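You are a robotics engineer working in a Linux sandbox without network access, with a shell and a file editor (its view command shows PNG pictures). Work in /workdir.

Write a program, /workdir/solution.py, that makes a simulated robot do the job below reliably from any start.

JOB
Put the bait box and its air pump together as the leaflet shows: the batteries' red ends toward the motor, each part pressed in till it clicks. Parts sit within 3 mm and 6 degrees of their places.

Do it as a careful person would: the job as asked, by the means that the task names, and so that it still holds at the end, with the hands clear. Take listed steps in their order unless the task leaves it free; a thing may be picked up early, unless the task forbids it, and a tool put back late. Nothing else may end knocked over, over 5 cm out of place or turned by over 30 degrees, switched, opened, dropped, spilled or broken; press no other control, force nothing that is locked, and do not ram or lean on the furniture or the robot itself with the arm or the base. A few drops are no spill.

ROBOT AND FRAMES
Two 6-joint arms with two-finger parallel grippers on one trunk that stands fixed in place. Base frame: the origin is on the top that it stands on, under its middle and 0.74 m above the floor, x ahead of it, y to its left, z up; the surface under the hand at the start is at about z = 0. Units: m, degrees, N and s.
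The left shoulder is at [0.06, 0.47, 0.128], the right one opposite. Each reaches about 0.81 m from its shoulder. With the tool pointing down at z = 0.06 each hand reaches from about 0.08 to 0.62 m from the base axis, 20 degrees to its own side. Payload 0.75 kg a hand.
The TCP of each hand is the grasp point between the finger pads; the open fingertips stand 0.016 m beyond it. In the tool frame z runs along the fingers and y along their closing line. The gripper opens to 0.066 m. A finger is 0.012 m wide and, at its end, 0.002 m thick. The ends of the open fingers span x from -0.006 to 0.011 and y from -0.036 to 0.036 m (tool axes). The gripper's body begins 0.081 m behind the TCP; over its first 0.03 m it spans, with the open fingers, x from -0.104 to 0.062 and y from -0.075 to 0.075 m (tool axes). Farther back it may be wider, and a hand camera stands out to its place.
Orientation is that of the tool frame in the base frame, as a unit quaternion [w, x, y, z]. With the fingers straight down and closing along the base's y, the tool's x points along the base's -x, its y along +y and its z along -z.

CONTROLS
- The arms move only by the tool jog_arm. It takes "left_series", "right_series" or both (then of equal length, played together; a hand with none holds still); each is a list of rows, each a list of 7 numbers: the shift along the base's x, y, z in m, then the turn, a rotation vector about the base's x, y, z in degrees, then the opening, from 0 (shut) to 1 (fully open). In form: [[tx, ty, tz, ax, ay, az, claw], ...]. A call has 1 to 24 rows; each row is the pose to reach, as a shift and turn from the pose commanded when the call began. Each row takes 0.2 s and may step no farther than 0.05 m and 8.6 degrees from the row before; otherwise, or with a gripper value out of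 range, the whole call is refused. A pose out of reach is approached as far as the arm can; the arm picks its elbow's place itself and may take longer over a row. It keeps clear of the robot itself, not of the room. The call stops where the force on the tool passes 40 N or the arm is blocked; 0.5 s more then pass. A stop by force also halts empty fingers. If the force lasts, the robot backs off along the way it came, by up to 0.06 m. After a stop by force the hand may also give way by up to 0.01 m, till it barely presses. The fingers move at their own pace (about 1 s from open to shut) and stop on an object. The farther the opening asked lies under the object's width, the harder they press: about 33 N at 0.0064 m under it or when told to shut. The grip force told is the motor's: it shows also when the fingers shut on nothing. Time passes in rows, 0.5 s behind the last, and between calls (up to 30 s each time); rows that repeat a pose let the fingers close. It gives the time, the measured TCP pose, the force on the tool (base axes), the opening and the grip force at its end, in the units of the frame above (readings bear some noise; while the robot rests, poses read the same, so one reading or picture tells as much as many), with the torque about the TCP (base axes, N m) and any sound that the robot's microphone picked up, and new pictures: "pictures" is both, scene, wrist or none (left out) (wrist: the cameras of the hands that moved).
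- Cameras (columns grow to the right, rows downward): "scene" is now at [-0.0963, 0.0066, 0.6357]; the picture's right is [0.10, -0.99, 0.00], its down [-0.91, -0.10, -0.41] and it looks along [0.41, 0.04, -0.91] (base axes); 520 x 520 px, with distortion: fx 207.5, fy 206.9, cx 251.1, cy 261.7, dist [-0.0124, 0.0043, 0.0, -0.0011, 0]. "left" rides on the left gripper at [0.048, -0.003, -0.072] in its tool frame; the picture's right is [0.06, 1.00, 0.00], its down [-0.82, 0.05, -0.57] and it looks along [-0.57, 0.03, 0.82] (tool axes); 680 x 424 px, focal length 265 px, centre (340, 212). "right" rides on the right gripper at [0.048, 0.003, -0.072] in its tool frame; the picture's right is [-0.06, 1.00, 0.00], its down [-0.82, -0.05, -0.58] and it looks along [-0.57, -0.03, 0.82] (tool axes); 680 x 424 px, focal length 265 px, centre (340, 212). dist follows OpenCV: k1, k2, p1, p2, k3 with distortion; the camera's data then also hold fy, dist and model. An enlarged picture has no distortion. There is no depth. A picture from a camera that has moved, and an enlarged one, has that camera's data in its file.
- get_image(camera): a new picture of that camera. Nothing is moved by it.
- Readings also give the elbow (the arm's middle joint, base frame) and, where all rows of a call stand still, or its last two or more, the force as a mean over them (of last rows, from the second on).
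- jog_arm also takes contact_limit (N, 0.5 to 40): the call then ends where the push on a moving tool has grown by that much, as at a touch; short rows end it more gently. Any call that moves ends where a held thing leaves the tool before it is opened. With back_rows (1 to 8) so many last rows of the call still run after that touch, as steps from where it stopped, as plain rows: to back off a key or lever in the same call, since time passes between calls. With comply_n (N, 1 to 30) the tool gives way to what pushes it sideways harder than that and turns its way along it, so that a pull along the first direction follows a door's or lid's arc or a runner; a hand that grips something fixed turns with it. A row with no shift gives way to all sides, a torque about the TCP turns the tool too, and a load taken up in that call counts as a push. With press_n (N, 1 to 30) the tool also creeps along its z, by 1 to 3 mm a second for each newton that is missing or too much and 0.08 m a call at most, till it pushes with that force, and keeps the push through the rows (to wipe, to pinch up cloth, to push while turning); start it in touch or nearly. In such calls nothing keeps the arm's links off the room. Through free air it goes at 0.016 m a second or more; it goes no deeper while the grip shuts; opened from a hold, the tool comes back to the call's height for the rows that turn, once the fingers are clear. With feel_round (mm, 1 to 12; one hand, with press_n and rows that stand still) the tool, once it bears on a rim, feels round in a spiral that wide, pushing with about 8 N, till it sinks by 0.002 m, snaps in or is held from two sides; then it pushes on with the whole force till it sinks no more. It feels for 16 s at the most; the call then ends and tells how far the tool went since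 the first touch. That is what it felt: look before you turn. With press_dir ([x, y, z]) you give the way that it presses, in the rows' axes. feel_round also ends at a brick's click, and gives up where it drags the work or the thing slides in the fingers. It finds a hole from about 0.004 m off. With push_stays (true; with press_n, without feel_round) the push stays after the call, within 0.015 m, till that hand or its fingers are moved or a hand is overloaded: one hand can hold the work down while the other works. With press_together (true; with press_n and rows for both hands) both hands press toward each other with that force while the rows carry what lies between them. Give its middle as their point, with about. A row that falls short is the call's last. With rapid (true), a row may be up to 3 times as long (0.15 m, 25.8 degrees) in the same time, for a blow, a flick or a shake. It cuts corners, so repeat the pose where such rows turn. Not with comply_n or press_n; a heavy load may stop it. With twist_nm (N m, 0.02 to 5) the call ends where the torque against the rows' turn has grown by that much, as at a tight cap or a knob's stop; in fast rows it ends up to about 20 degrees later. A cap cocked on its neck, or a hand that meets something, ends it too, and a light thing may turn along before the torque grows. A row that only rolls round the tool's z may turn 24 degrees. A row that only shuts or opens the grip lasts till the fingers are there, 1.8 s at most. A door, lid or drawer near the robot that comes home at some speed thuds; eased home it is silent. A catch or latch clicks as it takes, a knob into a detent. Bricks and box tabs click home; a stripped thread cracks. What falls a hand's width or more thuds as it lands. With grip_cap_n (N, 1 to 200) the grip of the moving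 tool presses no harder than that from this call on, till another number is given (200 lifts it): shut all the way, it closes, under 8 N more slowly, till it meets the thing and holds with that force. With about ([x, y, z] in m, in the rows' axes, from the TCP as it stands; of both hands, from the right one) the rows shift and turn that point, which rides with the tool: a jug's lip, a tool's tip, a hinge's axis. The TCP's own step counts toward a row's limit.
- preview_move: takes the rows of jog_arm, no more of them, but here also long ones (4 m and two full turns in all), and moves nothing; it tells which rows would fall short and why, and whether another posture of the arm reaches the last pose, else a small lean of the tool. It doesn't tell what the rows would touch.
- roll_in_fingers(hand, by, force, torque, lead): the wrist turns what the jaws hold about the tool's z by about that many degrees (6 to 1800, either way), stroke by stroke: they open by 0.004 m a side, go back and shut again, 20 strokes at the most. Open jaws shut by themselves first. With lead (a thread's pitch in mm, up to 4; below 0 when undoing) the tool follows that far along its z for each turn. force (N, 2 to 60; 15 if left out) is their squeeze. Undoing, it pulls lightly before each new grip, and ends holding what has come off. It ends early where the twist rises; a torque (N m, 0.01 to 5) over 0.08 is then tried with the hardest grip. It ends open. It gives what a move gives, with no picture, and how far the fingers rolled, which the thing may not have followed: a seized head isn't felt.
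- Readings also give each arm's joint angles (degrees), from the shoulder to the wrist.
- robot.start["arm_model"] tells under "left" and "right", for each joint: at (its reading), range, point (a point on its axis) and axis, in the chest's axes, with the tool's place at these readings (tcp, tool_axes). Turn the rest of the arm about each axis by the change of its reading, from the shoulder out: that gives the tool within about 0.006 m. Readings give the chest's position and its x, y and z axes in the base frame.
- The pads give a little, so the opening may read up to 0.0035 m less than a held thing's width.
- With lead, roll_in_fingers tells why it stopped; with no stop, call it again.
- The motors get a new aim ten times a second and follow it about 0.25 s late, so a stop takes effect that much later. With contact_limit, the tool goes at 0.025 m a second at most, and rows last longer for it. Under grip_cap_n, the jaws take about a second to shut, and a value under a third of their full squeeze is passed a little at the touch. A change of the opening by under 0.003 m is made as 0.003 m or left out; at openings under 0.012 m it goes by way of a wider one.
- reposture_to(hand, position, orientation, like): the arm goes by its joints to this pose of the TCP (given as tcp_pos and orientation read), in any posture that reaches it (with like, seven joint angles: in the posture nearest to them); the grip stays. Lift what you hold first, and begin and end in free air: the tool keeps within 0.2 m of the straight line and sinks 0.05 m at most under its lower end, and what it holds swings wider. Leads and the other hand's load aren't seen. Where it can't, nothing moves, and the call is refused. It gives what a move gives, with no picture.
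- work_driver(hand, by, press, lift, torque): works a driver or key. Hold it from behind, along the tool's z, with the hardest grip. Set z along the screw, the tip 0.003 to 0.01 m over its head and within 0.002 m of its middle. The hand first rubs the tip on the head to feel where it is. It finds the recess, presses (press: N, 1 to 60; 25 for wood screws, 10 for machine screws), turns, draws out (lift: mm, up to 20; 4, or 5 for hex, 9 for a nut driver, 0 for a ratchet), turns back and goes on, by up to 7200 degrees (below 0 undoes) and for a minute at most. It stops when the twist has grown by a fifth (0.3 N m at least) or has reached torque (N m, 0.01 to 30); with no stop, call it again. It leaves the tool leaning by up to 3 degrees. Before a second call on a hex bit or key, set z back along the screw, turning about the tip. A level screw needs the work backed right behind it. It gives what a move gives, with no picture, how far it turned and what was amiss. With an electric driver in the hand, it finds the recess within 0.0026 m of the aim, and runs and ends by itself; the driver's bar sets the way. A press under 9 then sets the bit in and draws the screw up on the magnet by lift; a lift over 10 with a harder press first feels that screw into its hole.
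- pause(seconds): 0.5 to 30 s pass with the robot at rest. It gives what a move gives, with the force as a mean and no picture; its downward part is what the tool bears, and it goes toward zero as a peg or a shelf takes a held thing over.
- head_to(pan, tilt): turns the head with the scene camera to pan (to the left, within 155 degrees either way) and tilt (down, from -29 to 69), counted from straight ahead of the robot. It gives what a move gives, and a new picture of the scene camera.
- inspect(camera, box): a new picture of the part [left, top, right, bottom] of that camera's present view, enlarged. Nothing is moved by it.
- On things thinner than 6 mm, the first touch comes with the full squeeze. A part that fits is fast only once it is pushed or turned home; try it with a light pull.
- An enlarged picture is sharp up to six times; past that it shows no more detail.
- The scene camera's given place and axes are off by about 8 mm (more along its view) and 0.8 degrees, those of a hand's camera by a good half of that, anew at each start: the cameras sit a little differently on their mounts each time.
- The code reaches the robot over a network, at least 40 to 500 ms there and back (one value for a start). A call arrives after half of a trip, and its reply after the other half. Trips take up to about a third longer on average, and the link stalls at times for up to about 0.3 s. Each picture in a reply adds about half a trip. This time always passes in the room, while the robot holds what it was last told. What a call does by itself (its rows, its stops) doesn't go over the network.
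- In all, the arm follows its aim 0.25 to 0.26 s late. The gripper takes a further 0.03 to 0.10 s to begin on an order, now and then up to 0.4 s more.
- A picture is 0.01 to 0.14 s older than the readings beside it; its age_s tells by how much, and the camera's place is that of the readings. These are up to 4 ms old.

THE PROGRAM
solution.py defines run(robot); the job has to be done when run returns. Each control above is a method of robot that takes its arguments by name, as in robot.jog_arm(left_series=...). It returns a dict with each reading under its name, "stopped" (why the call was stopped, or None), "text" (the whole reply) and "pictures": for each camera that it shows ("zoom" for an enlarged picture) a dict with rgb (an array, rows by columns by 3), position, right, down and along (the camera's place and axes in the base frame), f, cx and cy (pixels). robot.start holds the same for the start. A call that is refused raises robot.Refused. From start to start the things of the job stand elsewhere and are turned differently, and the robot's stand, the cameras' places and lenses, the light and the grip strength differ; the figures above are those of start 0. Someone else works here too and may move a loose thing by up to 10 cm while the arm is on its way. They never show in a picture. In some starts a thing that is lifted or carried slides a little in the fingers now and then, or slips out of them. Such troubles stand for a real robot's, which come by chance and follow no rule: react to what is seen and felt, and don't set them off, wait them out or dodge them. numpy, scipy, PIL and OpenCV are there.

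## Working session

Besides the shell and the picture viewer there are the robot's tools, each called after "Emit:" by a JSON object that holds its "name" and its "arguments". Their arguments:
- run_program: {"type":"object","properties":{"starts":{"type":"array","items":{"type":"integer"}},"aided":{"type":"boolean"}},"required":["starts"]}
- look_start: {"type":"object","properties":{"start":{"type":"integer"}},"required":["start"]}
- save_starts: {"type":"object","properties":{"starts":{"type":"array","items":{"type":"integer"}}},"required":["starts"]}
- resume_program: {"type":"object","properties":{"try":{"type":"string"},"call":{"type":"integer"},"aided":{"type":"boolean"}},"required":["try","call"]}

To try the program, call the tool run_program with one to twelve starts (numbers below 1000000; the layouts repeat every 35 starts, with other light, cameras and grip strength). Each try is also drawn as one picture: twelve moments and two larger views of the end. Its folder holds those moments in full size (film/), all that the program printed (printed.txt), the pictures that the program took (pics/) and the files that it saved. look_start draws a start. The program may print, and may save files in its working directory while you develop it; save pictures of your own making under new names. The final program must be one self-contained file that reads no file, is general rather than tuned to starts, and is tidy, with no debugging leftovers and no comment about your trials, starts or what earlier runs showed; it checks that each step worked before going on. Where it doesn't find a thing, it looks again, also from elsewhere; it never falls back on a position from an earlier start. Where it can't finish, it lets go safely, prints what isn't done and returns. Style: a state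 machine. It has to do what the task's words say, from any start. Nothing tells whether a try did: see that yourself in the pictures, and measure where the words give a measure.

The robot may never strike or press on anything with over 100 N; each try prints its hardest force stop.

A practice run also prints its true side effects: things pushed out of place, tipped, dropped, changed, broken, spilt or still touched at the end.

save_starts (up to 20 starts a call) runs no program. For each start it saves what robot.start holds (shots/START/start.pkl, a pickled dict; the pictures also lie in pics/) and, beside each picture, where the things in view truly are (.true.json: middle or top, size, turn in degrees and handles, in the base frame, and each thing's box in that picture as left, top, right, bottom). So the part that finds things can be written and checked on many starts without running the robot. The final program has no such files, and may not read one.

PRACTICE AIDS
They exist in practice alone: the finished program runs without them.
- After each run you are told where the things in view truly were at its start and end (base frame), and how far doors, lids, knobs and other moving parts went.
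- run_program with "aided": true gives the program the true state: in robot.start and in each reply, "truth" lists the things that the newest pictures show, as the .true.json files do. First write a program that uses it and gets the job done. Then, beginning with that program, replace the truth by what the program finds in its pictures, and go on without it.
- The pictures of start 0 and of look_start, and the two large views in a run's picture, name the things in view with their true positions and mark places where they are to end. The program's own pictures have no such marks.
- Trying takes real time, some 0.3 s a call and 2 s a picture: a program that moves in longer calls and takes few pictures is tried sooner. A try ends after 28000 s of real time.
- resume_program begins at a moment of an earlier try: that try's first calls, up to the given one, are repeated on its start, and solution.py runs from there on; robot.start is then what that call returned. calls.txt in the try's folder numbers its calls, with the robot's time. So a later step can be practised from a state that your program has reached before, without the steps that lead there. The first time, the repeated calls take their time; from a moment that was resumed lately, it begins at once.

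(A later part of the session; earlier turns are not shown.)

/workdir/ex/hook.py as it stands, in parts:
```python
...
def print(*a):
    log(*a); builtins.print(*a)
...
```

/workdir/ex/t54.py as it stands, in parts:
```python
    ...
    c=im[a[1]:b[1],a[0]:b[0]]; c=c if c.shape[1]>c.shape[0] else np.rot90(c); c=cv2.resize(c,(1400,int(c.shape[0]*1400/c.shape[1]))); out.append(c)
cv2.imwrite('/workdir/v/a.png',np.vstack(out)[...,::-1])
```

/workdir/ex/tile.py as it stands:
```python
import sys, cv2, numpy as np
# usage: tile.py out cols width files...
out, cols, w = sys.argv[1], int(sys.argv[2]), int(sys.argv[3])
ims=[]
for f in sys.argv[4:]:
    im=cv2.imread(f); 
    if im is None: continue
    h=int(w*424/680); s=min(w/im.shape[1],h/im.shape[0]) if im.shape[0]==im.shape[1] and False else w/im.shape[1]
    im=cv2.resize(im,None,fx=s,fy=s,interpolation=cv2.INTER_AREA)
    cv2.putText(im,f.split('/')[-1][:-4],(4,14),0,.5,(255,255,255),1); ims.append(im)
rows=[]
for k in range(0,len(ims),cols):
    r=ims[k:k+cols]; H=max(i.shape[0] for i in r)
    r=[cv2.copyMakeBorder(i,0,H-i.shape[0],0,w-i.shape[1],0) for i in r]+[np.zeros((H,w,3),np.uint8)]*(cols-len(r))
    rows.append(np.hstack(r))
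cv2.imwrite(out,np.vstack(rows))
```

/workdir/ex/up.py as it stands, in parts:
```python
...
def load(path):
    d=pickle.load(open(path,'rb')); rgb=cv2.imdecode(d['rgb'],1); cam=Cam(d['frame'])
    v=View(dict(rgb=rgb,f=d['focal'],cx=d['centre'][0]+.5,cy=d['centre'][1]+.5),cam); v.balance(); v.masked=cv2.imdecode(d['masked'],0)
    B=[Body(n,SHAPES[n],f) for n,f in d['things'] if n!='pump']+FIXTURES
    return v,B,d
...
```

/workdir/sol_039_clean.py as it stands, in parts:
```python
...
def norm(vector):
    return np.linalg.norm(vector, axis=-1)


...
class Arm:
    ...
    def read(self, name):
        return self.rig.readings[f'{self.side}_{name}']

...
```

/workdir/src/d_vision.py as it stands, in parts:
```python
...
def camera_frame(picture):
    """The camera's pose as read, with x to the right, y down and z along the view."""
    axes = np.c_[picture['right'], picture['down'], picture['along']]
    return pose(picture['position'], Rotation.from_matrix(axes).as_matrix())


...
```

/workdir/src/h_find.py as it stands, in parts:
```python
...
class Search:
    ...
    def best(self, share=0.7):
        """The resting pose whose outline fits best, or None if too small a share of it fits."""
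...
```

```bash
cd /workdir; cat > ex/ends.py <<'EOF'
import numpy as np
# true end places as told by run_program: x, y, z in mm and yaw, for box, lid, pump, cover, pipe, plug
E={
210:[(188,5,43,-178),(188,5,97,2),(187,43,120,2),(165,42,119,2),(250,11,94,3),(137,-23,100,0)],
211:[(265,48,43,169),(265,48,97,-11),(272,85,120,-11),(251,89,119,-11),(327,41,94,-10),(209,32,100,0)],
212:[(252,40,43,-123),(252,40,97,-123),(284,19,120,-123),(296,37,119,57),(223,-14,94,-123),(259,98,100,0)],
213:[(146,93,43,16),(146,93,97,-164),(156,56,120,-164),(178,62,119,-164),(89,72,94,-164),(189,132,100,0)],
214:[(198,14,43,75),(198,14,97,-105),(235,4,120,-105),(241,26,119,75),(187,-46,94,-105),(187,71,100,0)],
215:[(305,-39,43,-5),(305,-39,97,175),(302,-77,120,176),(324,-79,119,-4),(244,-39,94,175),(359,-18,100,0)],
216:[(336,23,43,86),(336,23,97,-94),(374,20,120,-94),(376,42,119,-94),(336,-39,94,-94),(314,76,100,0)],
217:[(293,-8,43,-87),(293,-8,97,-87),(331,-6,120,-87),(330,16,119,93),(301,-69,94,-87),(264,43,100,0)],
218:[(216,-62,43,144),(216,-62,97,-36),(238,-32,120,-36),(220,-19,119,144),(268,-94,94,-36),(158,-52,100,0)],
219:[(215,48,43,163),(215,48,97,163),(204,12,120,163),(225,5,119,163),(155,61,94,163),(272,58,100,0)],
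220:[(173,-11,43,-88),(173,-11,97,-88),(211,-10,120,-87),(210,12,119,93),(181,-72,94,-87),(145,40,100,0)],
221:[(204,107,43,-18),(204,107,97,-18),(215,144,120,-18),(194,150,119,162),(263,93,94,-18),(146,99,100,0)]}
S=dict(box=(0,0,43,180),lid=(0,0,97,360),pump=(0,38,120,360),cover=(-22,38,119,180),pipe=(61,4.5,94,360),plug=(-52,-26,100,0))
for s,rows in E.items():
    x0,y0,_,a=rows[1]; c,n=np.cos(np.radians(a)),np.sin(np.radians(a)); out=[]
    for (name,(sx,sy,sz,sym)),(x,y,z,w) in zip(S.items(),rows):
        d=np.linalg.norm([c*(x-x0)+n*(y-y0)-sx,-n*(x-x0)+c*(y-y0)-sy,z-sz])
        t=abs((w-a+sym/2)%sym-sym/2) if sym else 0
        if name!='lid': out.append('%s %.1fmm/%d'%(name,d,t))
    print(s,'  '.join(out))
EOF
python3 ex/ends.py
```

```text
210 box 0.0mm/0  pump 0.3mm/0  cover 0.4mm/0  pipe 1.3mm/1  plug 0.2mm/0
211 box 0.0mm/0  pump 0.4mm/0  cover 0.6mm/0  pipe 1.3mm/1  plug 0.4mm/0
212 box 0.0mm/0  pump 0.3mm/0  cover 0.8mm/0  pipe 0.6mm/0  plug 0.5mm/0
213 box 0.0mm/0  pump 0.7mm/0  cover 0.7mm/0  pipe 0.4mm/0  plug 0.4mm/0
214 box 0.0mm/0  pump 0.3mm/0  cover 0.8mm/0  pipe 0.4mm/0  plug 0.7mm/0
215 box 0.0mm/0  pump 0.3mm/1  cover 0.5mm/1  pipe 0.8mm/0  plug 0.4mm/0
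216 box 0.0mm/0  pump 0.4mm/0  cover 0.6mm/0  pipe 0.9mm/0  plug 0.8mm/0
217 box 0.0mm/0  pump 0.1mm/0  cover 0.2mm/0  pipe 0.4mm/0  plug 0.5mm/0
218 box 0.0mm/0  pump 0.8mm/0  cover 0.9mm/0  pipe 0.2mm/0  plug 0.8mm/0
219 box 0.0mm/0  pump 0.4mm/0  cover 0.2mm/0  pipe 0.6mm/0  plug 0.5mm/0
220 box 0.0mm/0  pump 0.3mm/1  cover 0.4mm/1  pipe 1.4mm/1  plug 0.2mm/0
221 box 0.0mm/0  pump 1.1mm/0  cover 0.8mm/0  pipe 0.7mm/0  plug 0.8mm/0
```

```bash
cd /workdir; ls runs/039_start210/pics | sed -n 7,22p | tr '\n' ' '; echo; cat runs/039_start210/pics/$(ls runs/039_start210/pics | grep zoom | grep json | sed -n 12p) | head -c 600; echo
cat > ex/batt.py <<'EOF'
import cv2,glob,sys,json,numpy as np
exec(open('/workdir/ex/ends.py').read().split('for s,rows')[0])
ims=[]
for s,rows in E.items():
    x,y,z,w=rows[2]; a=np.radians(w); ax=np.array([np.cos(a),np.sin(a),0]); best=None
    for f in sorted(glob.glob('/workdir/runs/039_start%d/pics/*zoom*.png'%s)):
        c=json.load(open(f[:-4]+'.json')); im=cv2.imread(f)
        def px(p):
            d=np.array(p)/1000-c['position']; k=d@c['along']; return np.array([d@c['right']/k*c['f']+c['cx'],d@c['down']/k*c['f']+c['cy']])
        mid=px((x,y,120)); r=np.linalg.norm(px(np.array((x,y,120))+105*ax)-mid)
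        if not (0<mid[0]<im.shape[1] and 0<mid[1]<im.shape[0]) or r<110: continue
        b,g,rr=[im[...,k].astype(float) for k in range(3)]; blue=(b>1.35*rr+10)&(b>1.12*g)
        n=[]
        for t in (5.5-6,-49.5-6):
            m=np.zeros(blue.shape,np.uint8); cv2.circle(m,tuple(px(np.array((x,y,122))+t*ax).astype(int).tolist()),int(r*0.2),1,-1); n.append((blue&(m>0)).sum()/max(m.sum(),1))
        if min(n)>0.2: best=(f,cv2.warpAffine(im,np.array([[200/r,0,240-mid[0]*200/r],[0,200/r,240-mid[1]*200/r]]),(480,480)))
    im=best[1] if best else np.zeros((480,480,3),np.uint8)
    cv2.putText(im,'%d %s'%(s,best[0].split('/')[-1] if best else 'none'),(5,22),0,0.7,(255,255,255),2); ims.append(im)
cv2.imwrite('/workdir/v/a.png',np.vstack([np.hstack(ims[k:k+4]) for k in (0,4,8)]))
EOF
python3 ex/batt.py
for s in $(seq 210 221); do echo -n "$s scans at s: "; awk '{if($4=="inspect"){n++; if(n==3)printf "%s ",$2} else n=0}' runs/039_start$s/calls.txt; echo; done
```

```text
003_scene.json 003_scene.png 004_zoom.json 004_zoom.png 005_zoom.json 005_zoom.png 006_zoom.json 006_zoom.png 007_zoom.json 007_zoom.png 008_zoom.json 008_zoom.png 010_zoom.json 010_zoom.png 015_left.json 015_left.png 
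{"position": [-0.0855, 0.0001, 0.6451], "right": [0.0015, -1.0, 0.0], "down": [-0.8474, -0.0013, -0.531], "along": [0.531, 0.0008, -0.8474], "f": 1214.3, "cx": 282.7, "cy": 105.4, "age_s": 0.045}
210 scans at s: 6.3 382.7 
211 scans at s: 6.7 
212 scans at s: 10.3 
213 scans at s: 10.9 196.5 
214 scans at s: 10.5 
215 scans at s: 9.3 146.6 
216 scans at s: 9.6 
217 scans at s: 11.3 167.8 
218 scans at s: 6.4 
219 scans at s: 9.0 
220 scans at s: 7.3 55.2 
221 scans at s: 5.7 
```

View /workdir/v/a.png

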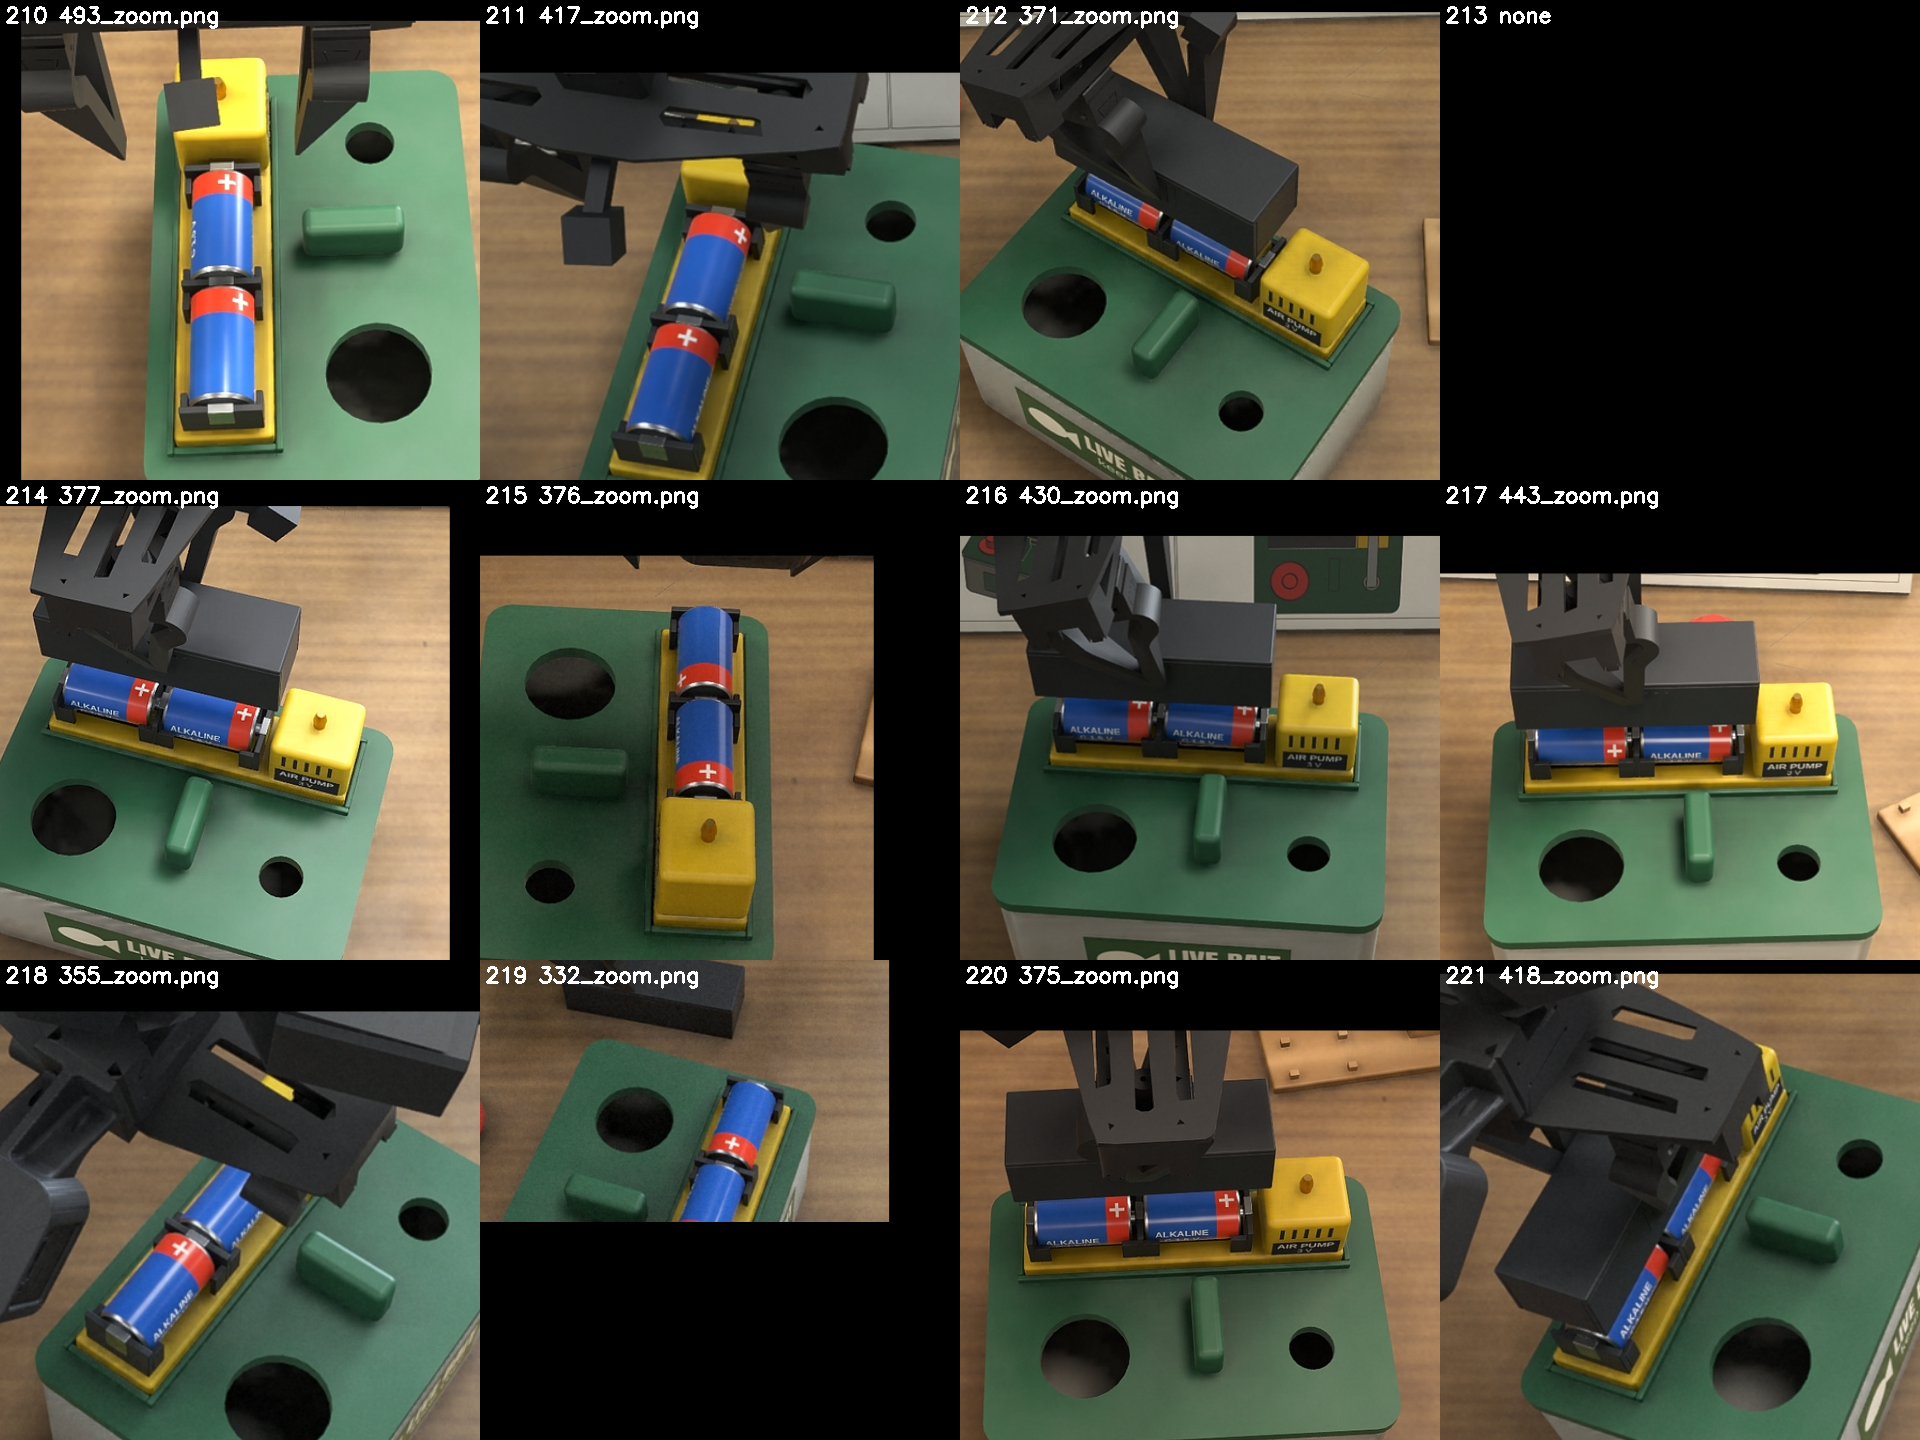

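```bash
cd /workdir; cat > ex/brk.py <<'EOF'
import sys
for s in range(210,222):
    L=[l.split() for l in open('/workdir/runs/039_start%d/calls.txt'%s) if l[0].isdigit()]
    out=[]
    for k in range(1,len(L)-1):
        lone=L[k][3]=='get_image' and L[k-2][3]!='preview_move' and (L[k+1][3]!='inspect' or float(L[k+1][1])-float(L[k][1])>1.5)
        scan=k>12 and all(L[k+j][3]=='inspect' for j in range(3) if k+j<len(L)) and L[k-1][3]!='inspect'
        if (lone and k>30) or scan: out.append('%s%s@%s'%('hand' if lone else 'scan',L[k][0],L[k][1]))
    print(s,' '.join(out))
EOF
python3 ex/brk.py
cd runs/039_start213/pics; ls | grep png | awk -F_ '$1>=300 && $1<=400' | tr '\n' ' '; cd /workdir; python3 ex/tile.py v/b.png 6 320 $(ls runs/039_start213/pics/*.png | awk -F'/' '{split($4,a,"_"); if (a[1]>=330 && a[1]<=410) print}' | head -30)
```

```text
210 hand290@373.8 scan293@382.0 hand323@422.1
211 
212 
213 hand118@183.8 scan120@195.4
214 
215 hand103@135.7 scan106@146.3 hand287@346.4
216 hand129@152.0
217 hand106@154.2 scan109@166.9
218 
219 
220 scan29@54.2
221 
300_right.png 301_zoom.png 304_right.png 305_zoom.png 311_right.png 312_zoom.png 316_right.png 317_zoom.png 330_right.png 331_zoom.png 337_left.png 338_zoom.png 341_left.png 342_zoom.png 354_left.png 355_zoom.png 360_left.png 361_zoom.png 363_left.png 364_zoom.png 381_left.png 382_zoom.png 394_left.png 395_zoom.png 399_left.png 400_zoom.png 
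```

View /workdir/v/b.png

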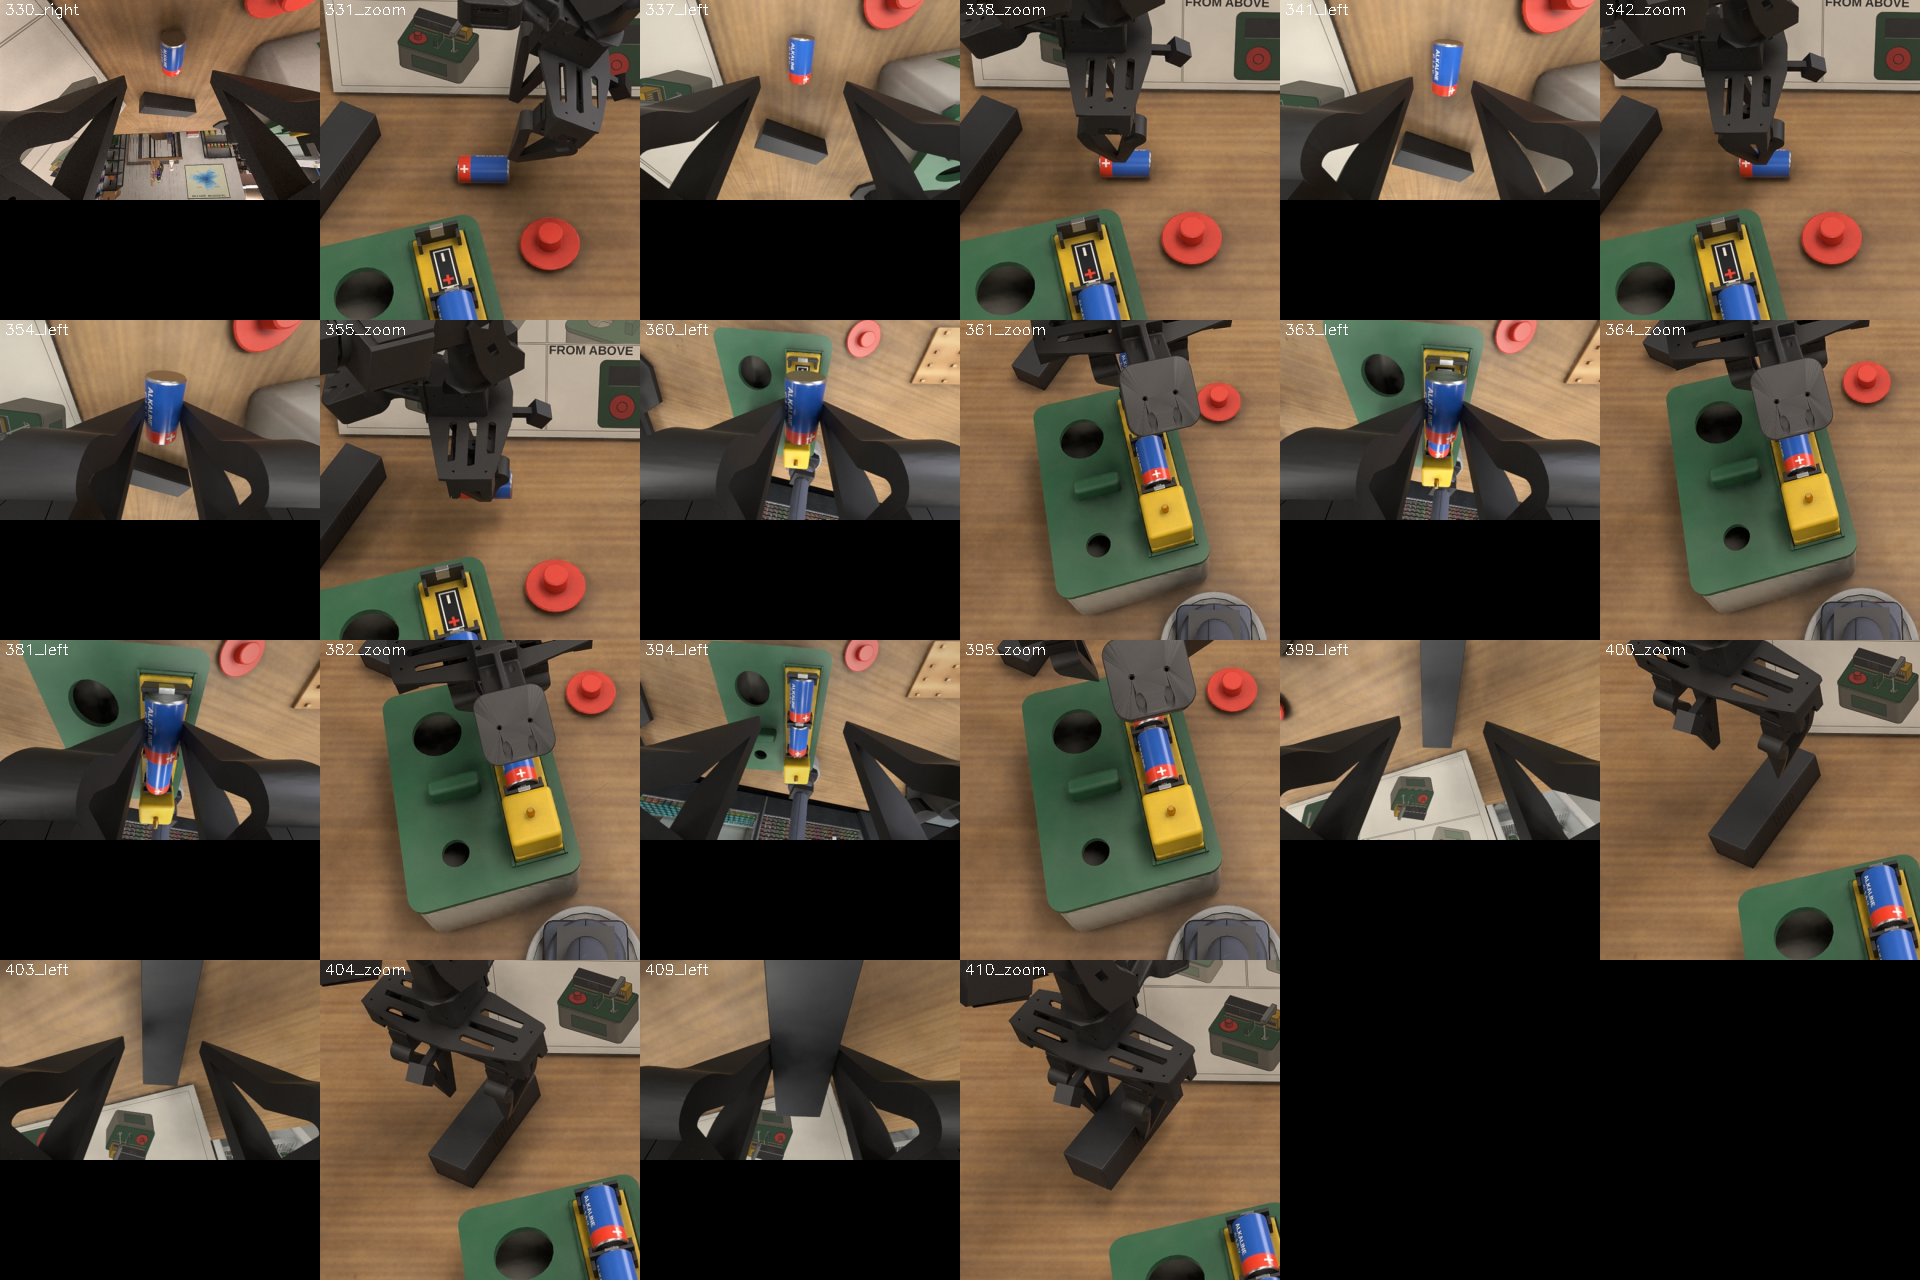

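```bash
cd /workdir; cat > /tmp/m.py <<'EOF'
import glob,cv2,numpy as np
rows=[]
for s,n in ((210,290),(210,323),(213,118),(215,103),(215,287),(216,129),(217,106)):
    F=sorted(f for f in glob.glob('runs/039_start%d/pics/*.png'%s) if 'left' in f or 'right' in f or 'zoom' in f)
    num=lambda f:int(f.split('/')[-1][:3]); k=[num(f) for f in F].index(n); H=[j for j,f in enumerate(F) if 'zoom' not in f]; h=H.index(k)
    pick=[H[h-2],H[h-1],H[h-1]+1,H[h],H[h+1],H[h+1]+1]; ims=[]
    for j in pick:
        im=cv2.imread(F[j]); sc=min(330/im.shape[1],220/im.shape[0]); im=cv2.resize(im,None,fx=sc,fy=sc,interpolation=cv2.INTER_AREA)
        t=np.zeros((220,330,3),np.uint8); t[:im.shape[0],:im.shape[1]]=im; cv2.putText(t,'%d %s'%(s,F[j].split('/')[-1][:-4]),(4,16),0,0.55,(255,255,255),2); ims.append(t)
    rows.append(np.hstack(ims))
    L=[l.split() for l in open('runs/039_start%d/calls.txt'%s) if l[0].isdigit()]
    print(s,n,' '.join('%s:%s'%(l[0],l[3][:3]) for l in L[num(F[H[h-1]])-1:n]))
cv2.imwrite('v/a.png',np.vstack(rows))
EOF
python3 /tmp/m.py
```

```text
Traceback (most recent call last):
  File "/tmp/m.py", line 5, in <module>
    num=lambda f:int(f.split('/')[-1][:3]); k=[num(f) for f in F].index(n); H=[j for j,f in enumerate(F) if 'zoom' not in f]; h=H.index(k)
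                                              ~~~~~~~~~~~~~~~~~~~~~~~~~^^^
ValueError: 290 is not in list
```

View /workdir/v/a.png

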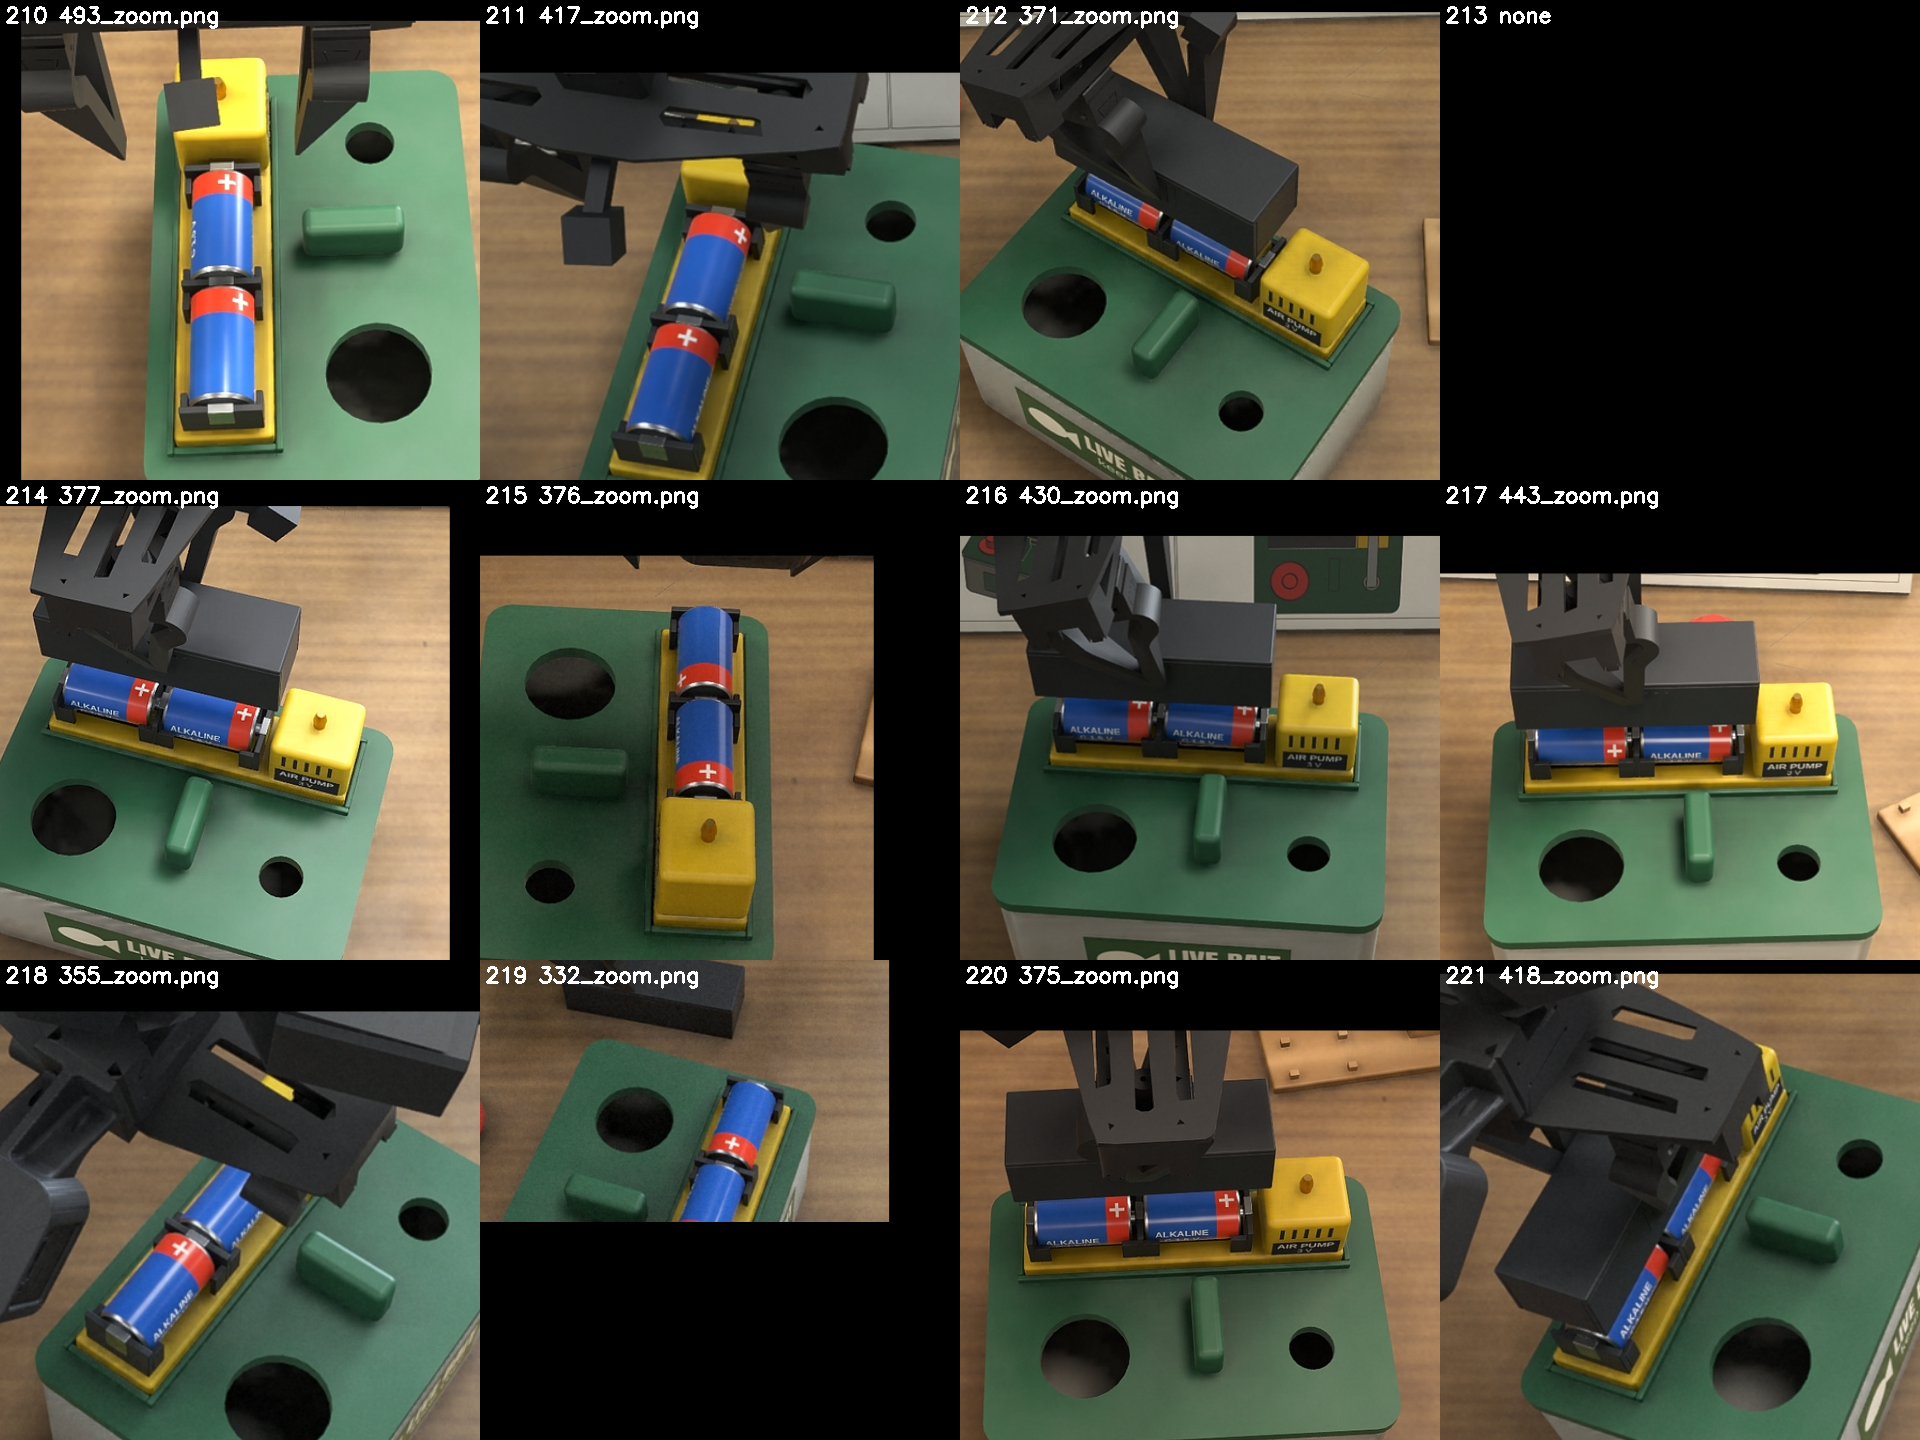

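View /workdir/runs/039_start221/film.png

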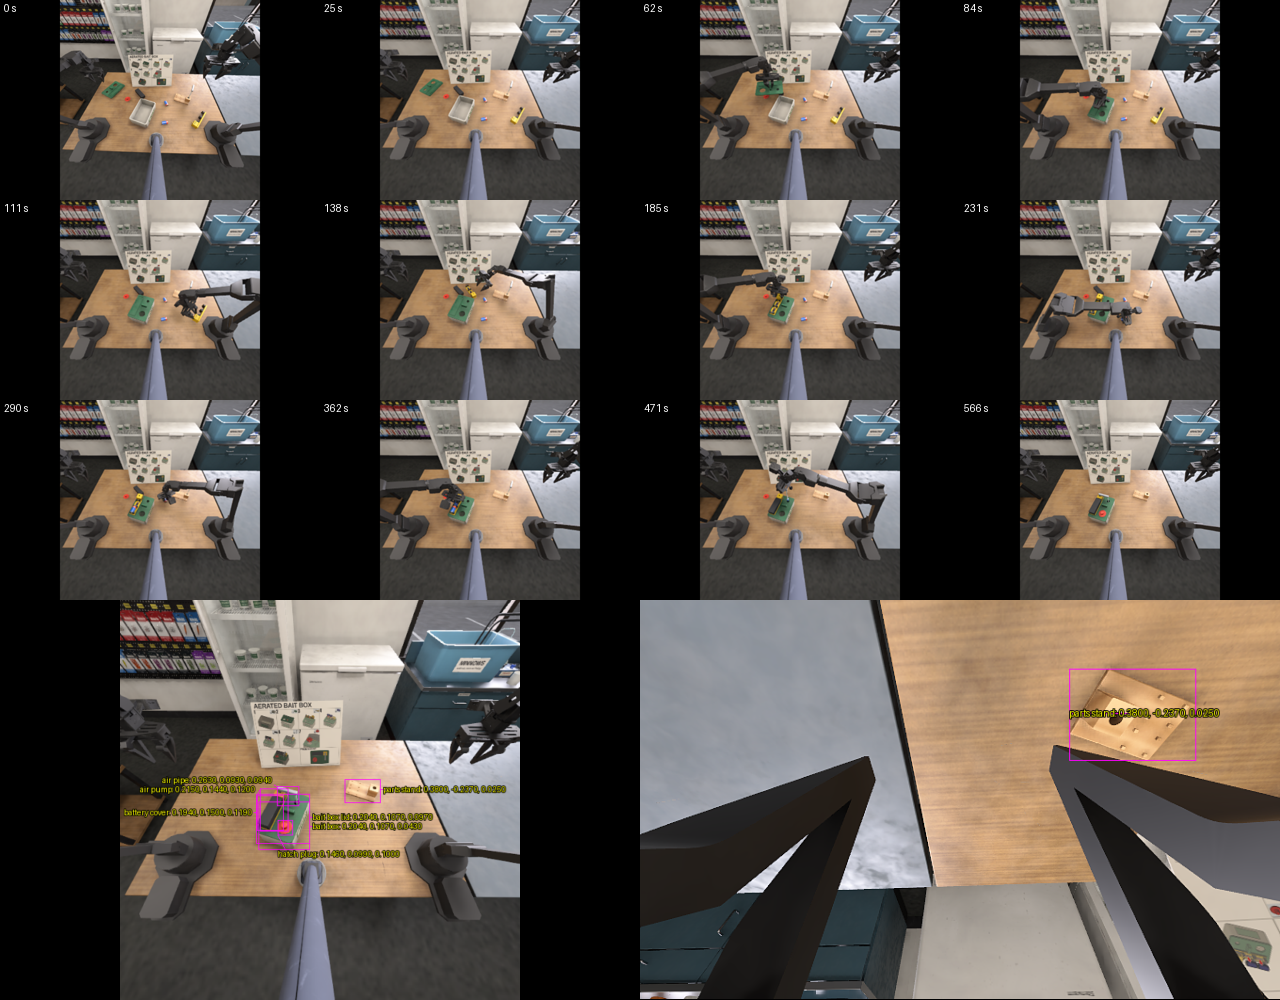

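```bash
cd /workdir; cat > /tmp/m.py <<'EOF'
import glob,cv2,numpy as np
rows=[]
for s,n in ((210,290),(210,323),(213,118),(215,103),(215,287),(216,129),(217,106)):
    L=[l.split() for l in open('runs/039_start%d/calls.txt'%s) if l[0].isdigit()]
    G=[int(l[0]) for l in L if l[3]=='get_image']
    F=sorted(f for f in glob.glob('runs/039_start%d/pics/*.png'%s) if 'scene' not in f and not f.split('/')[-1].startswith('000'))
    H=[j for j,f in enumerate(F) if 'zoom' not in f]; assert len(H)==len(G),(len(H),len(G)); h=G.index(n)
    pick=[H[h-2],H[h-1],H[h-1]+1,H[h],H[h+1],H[h+1]+1]; ims=[]
    for j in pick:
        im=cv2.imread(F[j]); sc=min(330/im.shape[1],220/im.shape[0]); im=cv2.resize(im,None,fx=sc,fy=sc,interpolation=cv2.INTER_AREA)
        t=np.zeros((220,330,3),np.uint8); t[:im.shape[0],:im.shape[1]]=im; cv2.putText(t,'%d %s'%(s,F[j].split('/')[-1][:-4]),(4,16),0,0.55,(255,255,255),2); ims.append(t)
    rows.append(np.hstack(ims))
    print(s,n,' '.join(l[3][:3] for l in L[G[h-1]-1:n]))
cv2.imwrite('v/c.png',np.vstack(rows))
EOF
python3 /tmp/m.py
```

```text
210 290 get ins get
210 323 get ins pre jog jog jog jog get
213 118 get ins ins get
215 103 get ins get
215 287 get ins get
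216 129 get ins pre jog jog jog jog get
217 106 get ins jog jog jog jog jog jog jog get
```

View /workdir/v/c.png

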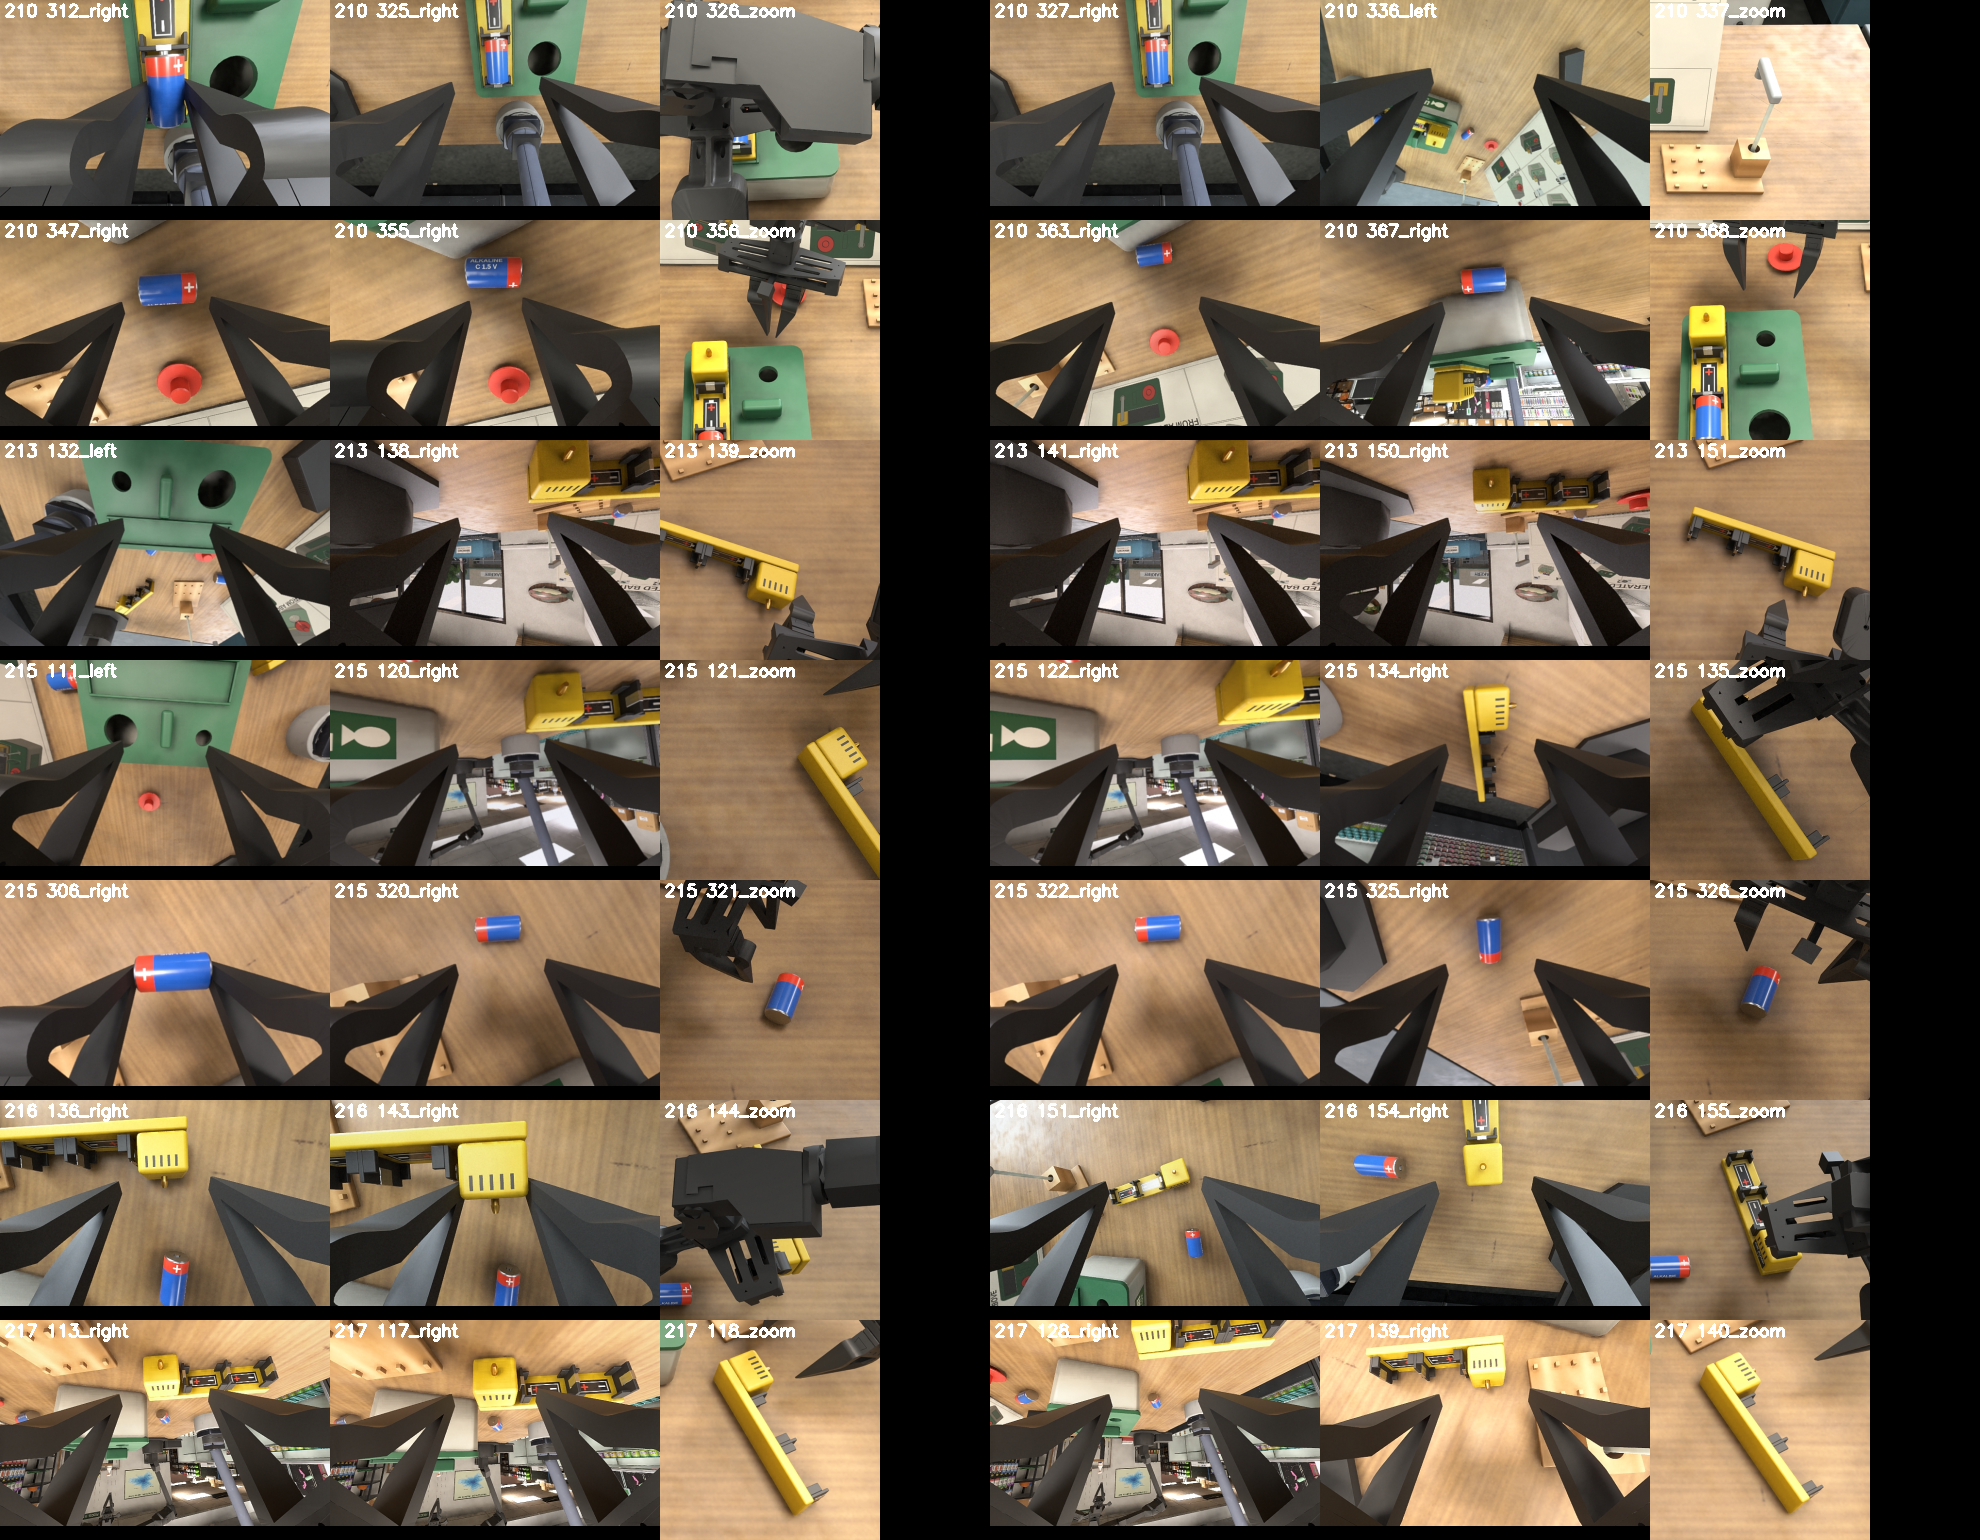

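```bash
cd /workdir && md5sum solution.py sol_039_clean.py && python -c "import ast;ast.parse(open('solution.py').read());print('parses')" && wc -l solution.py && grep -nE "open\(|truth|pickle|imwrite|\.save\(" solution.py | head
```

```text
9ff0c45f04c448a89d07daad7e5d5df4  solution.py
9ff0c45f04c448a89d07daad7e5d5df4  sol_039_clean.py
parses
2189 solution.py
```

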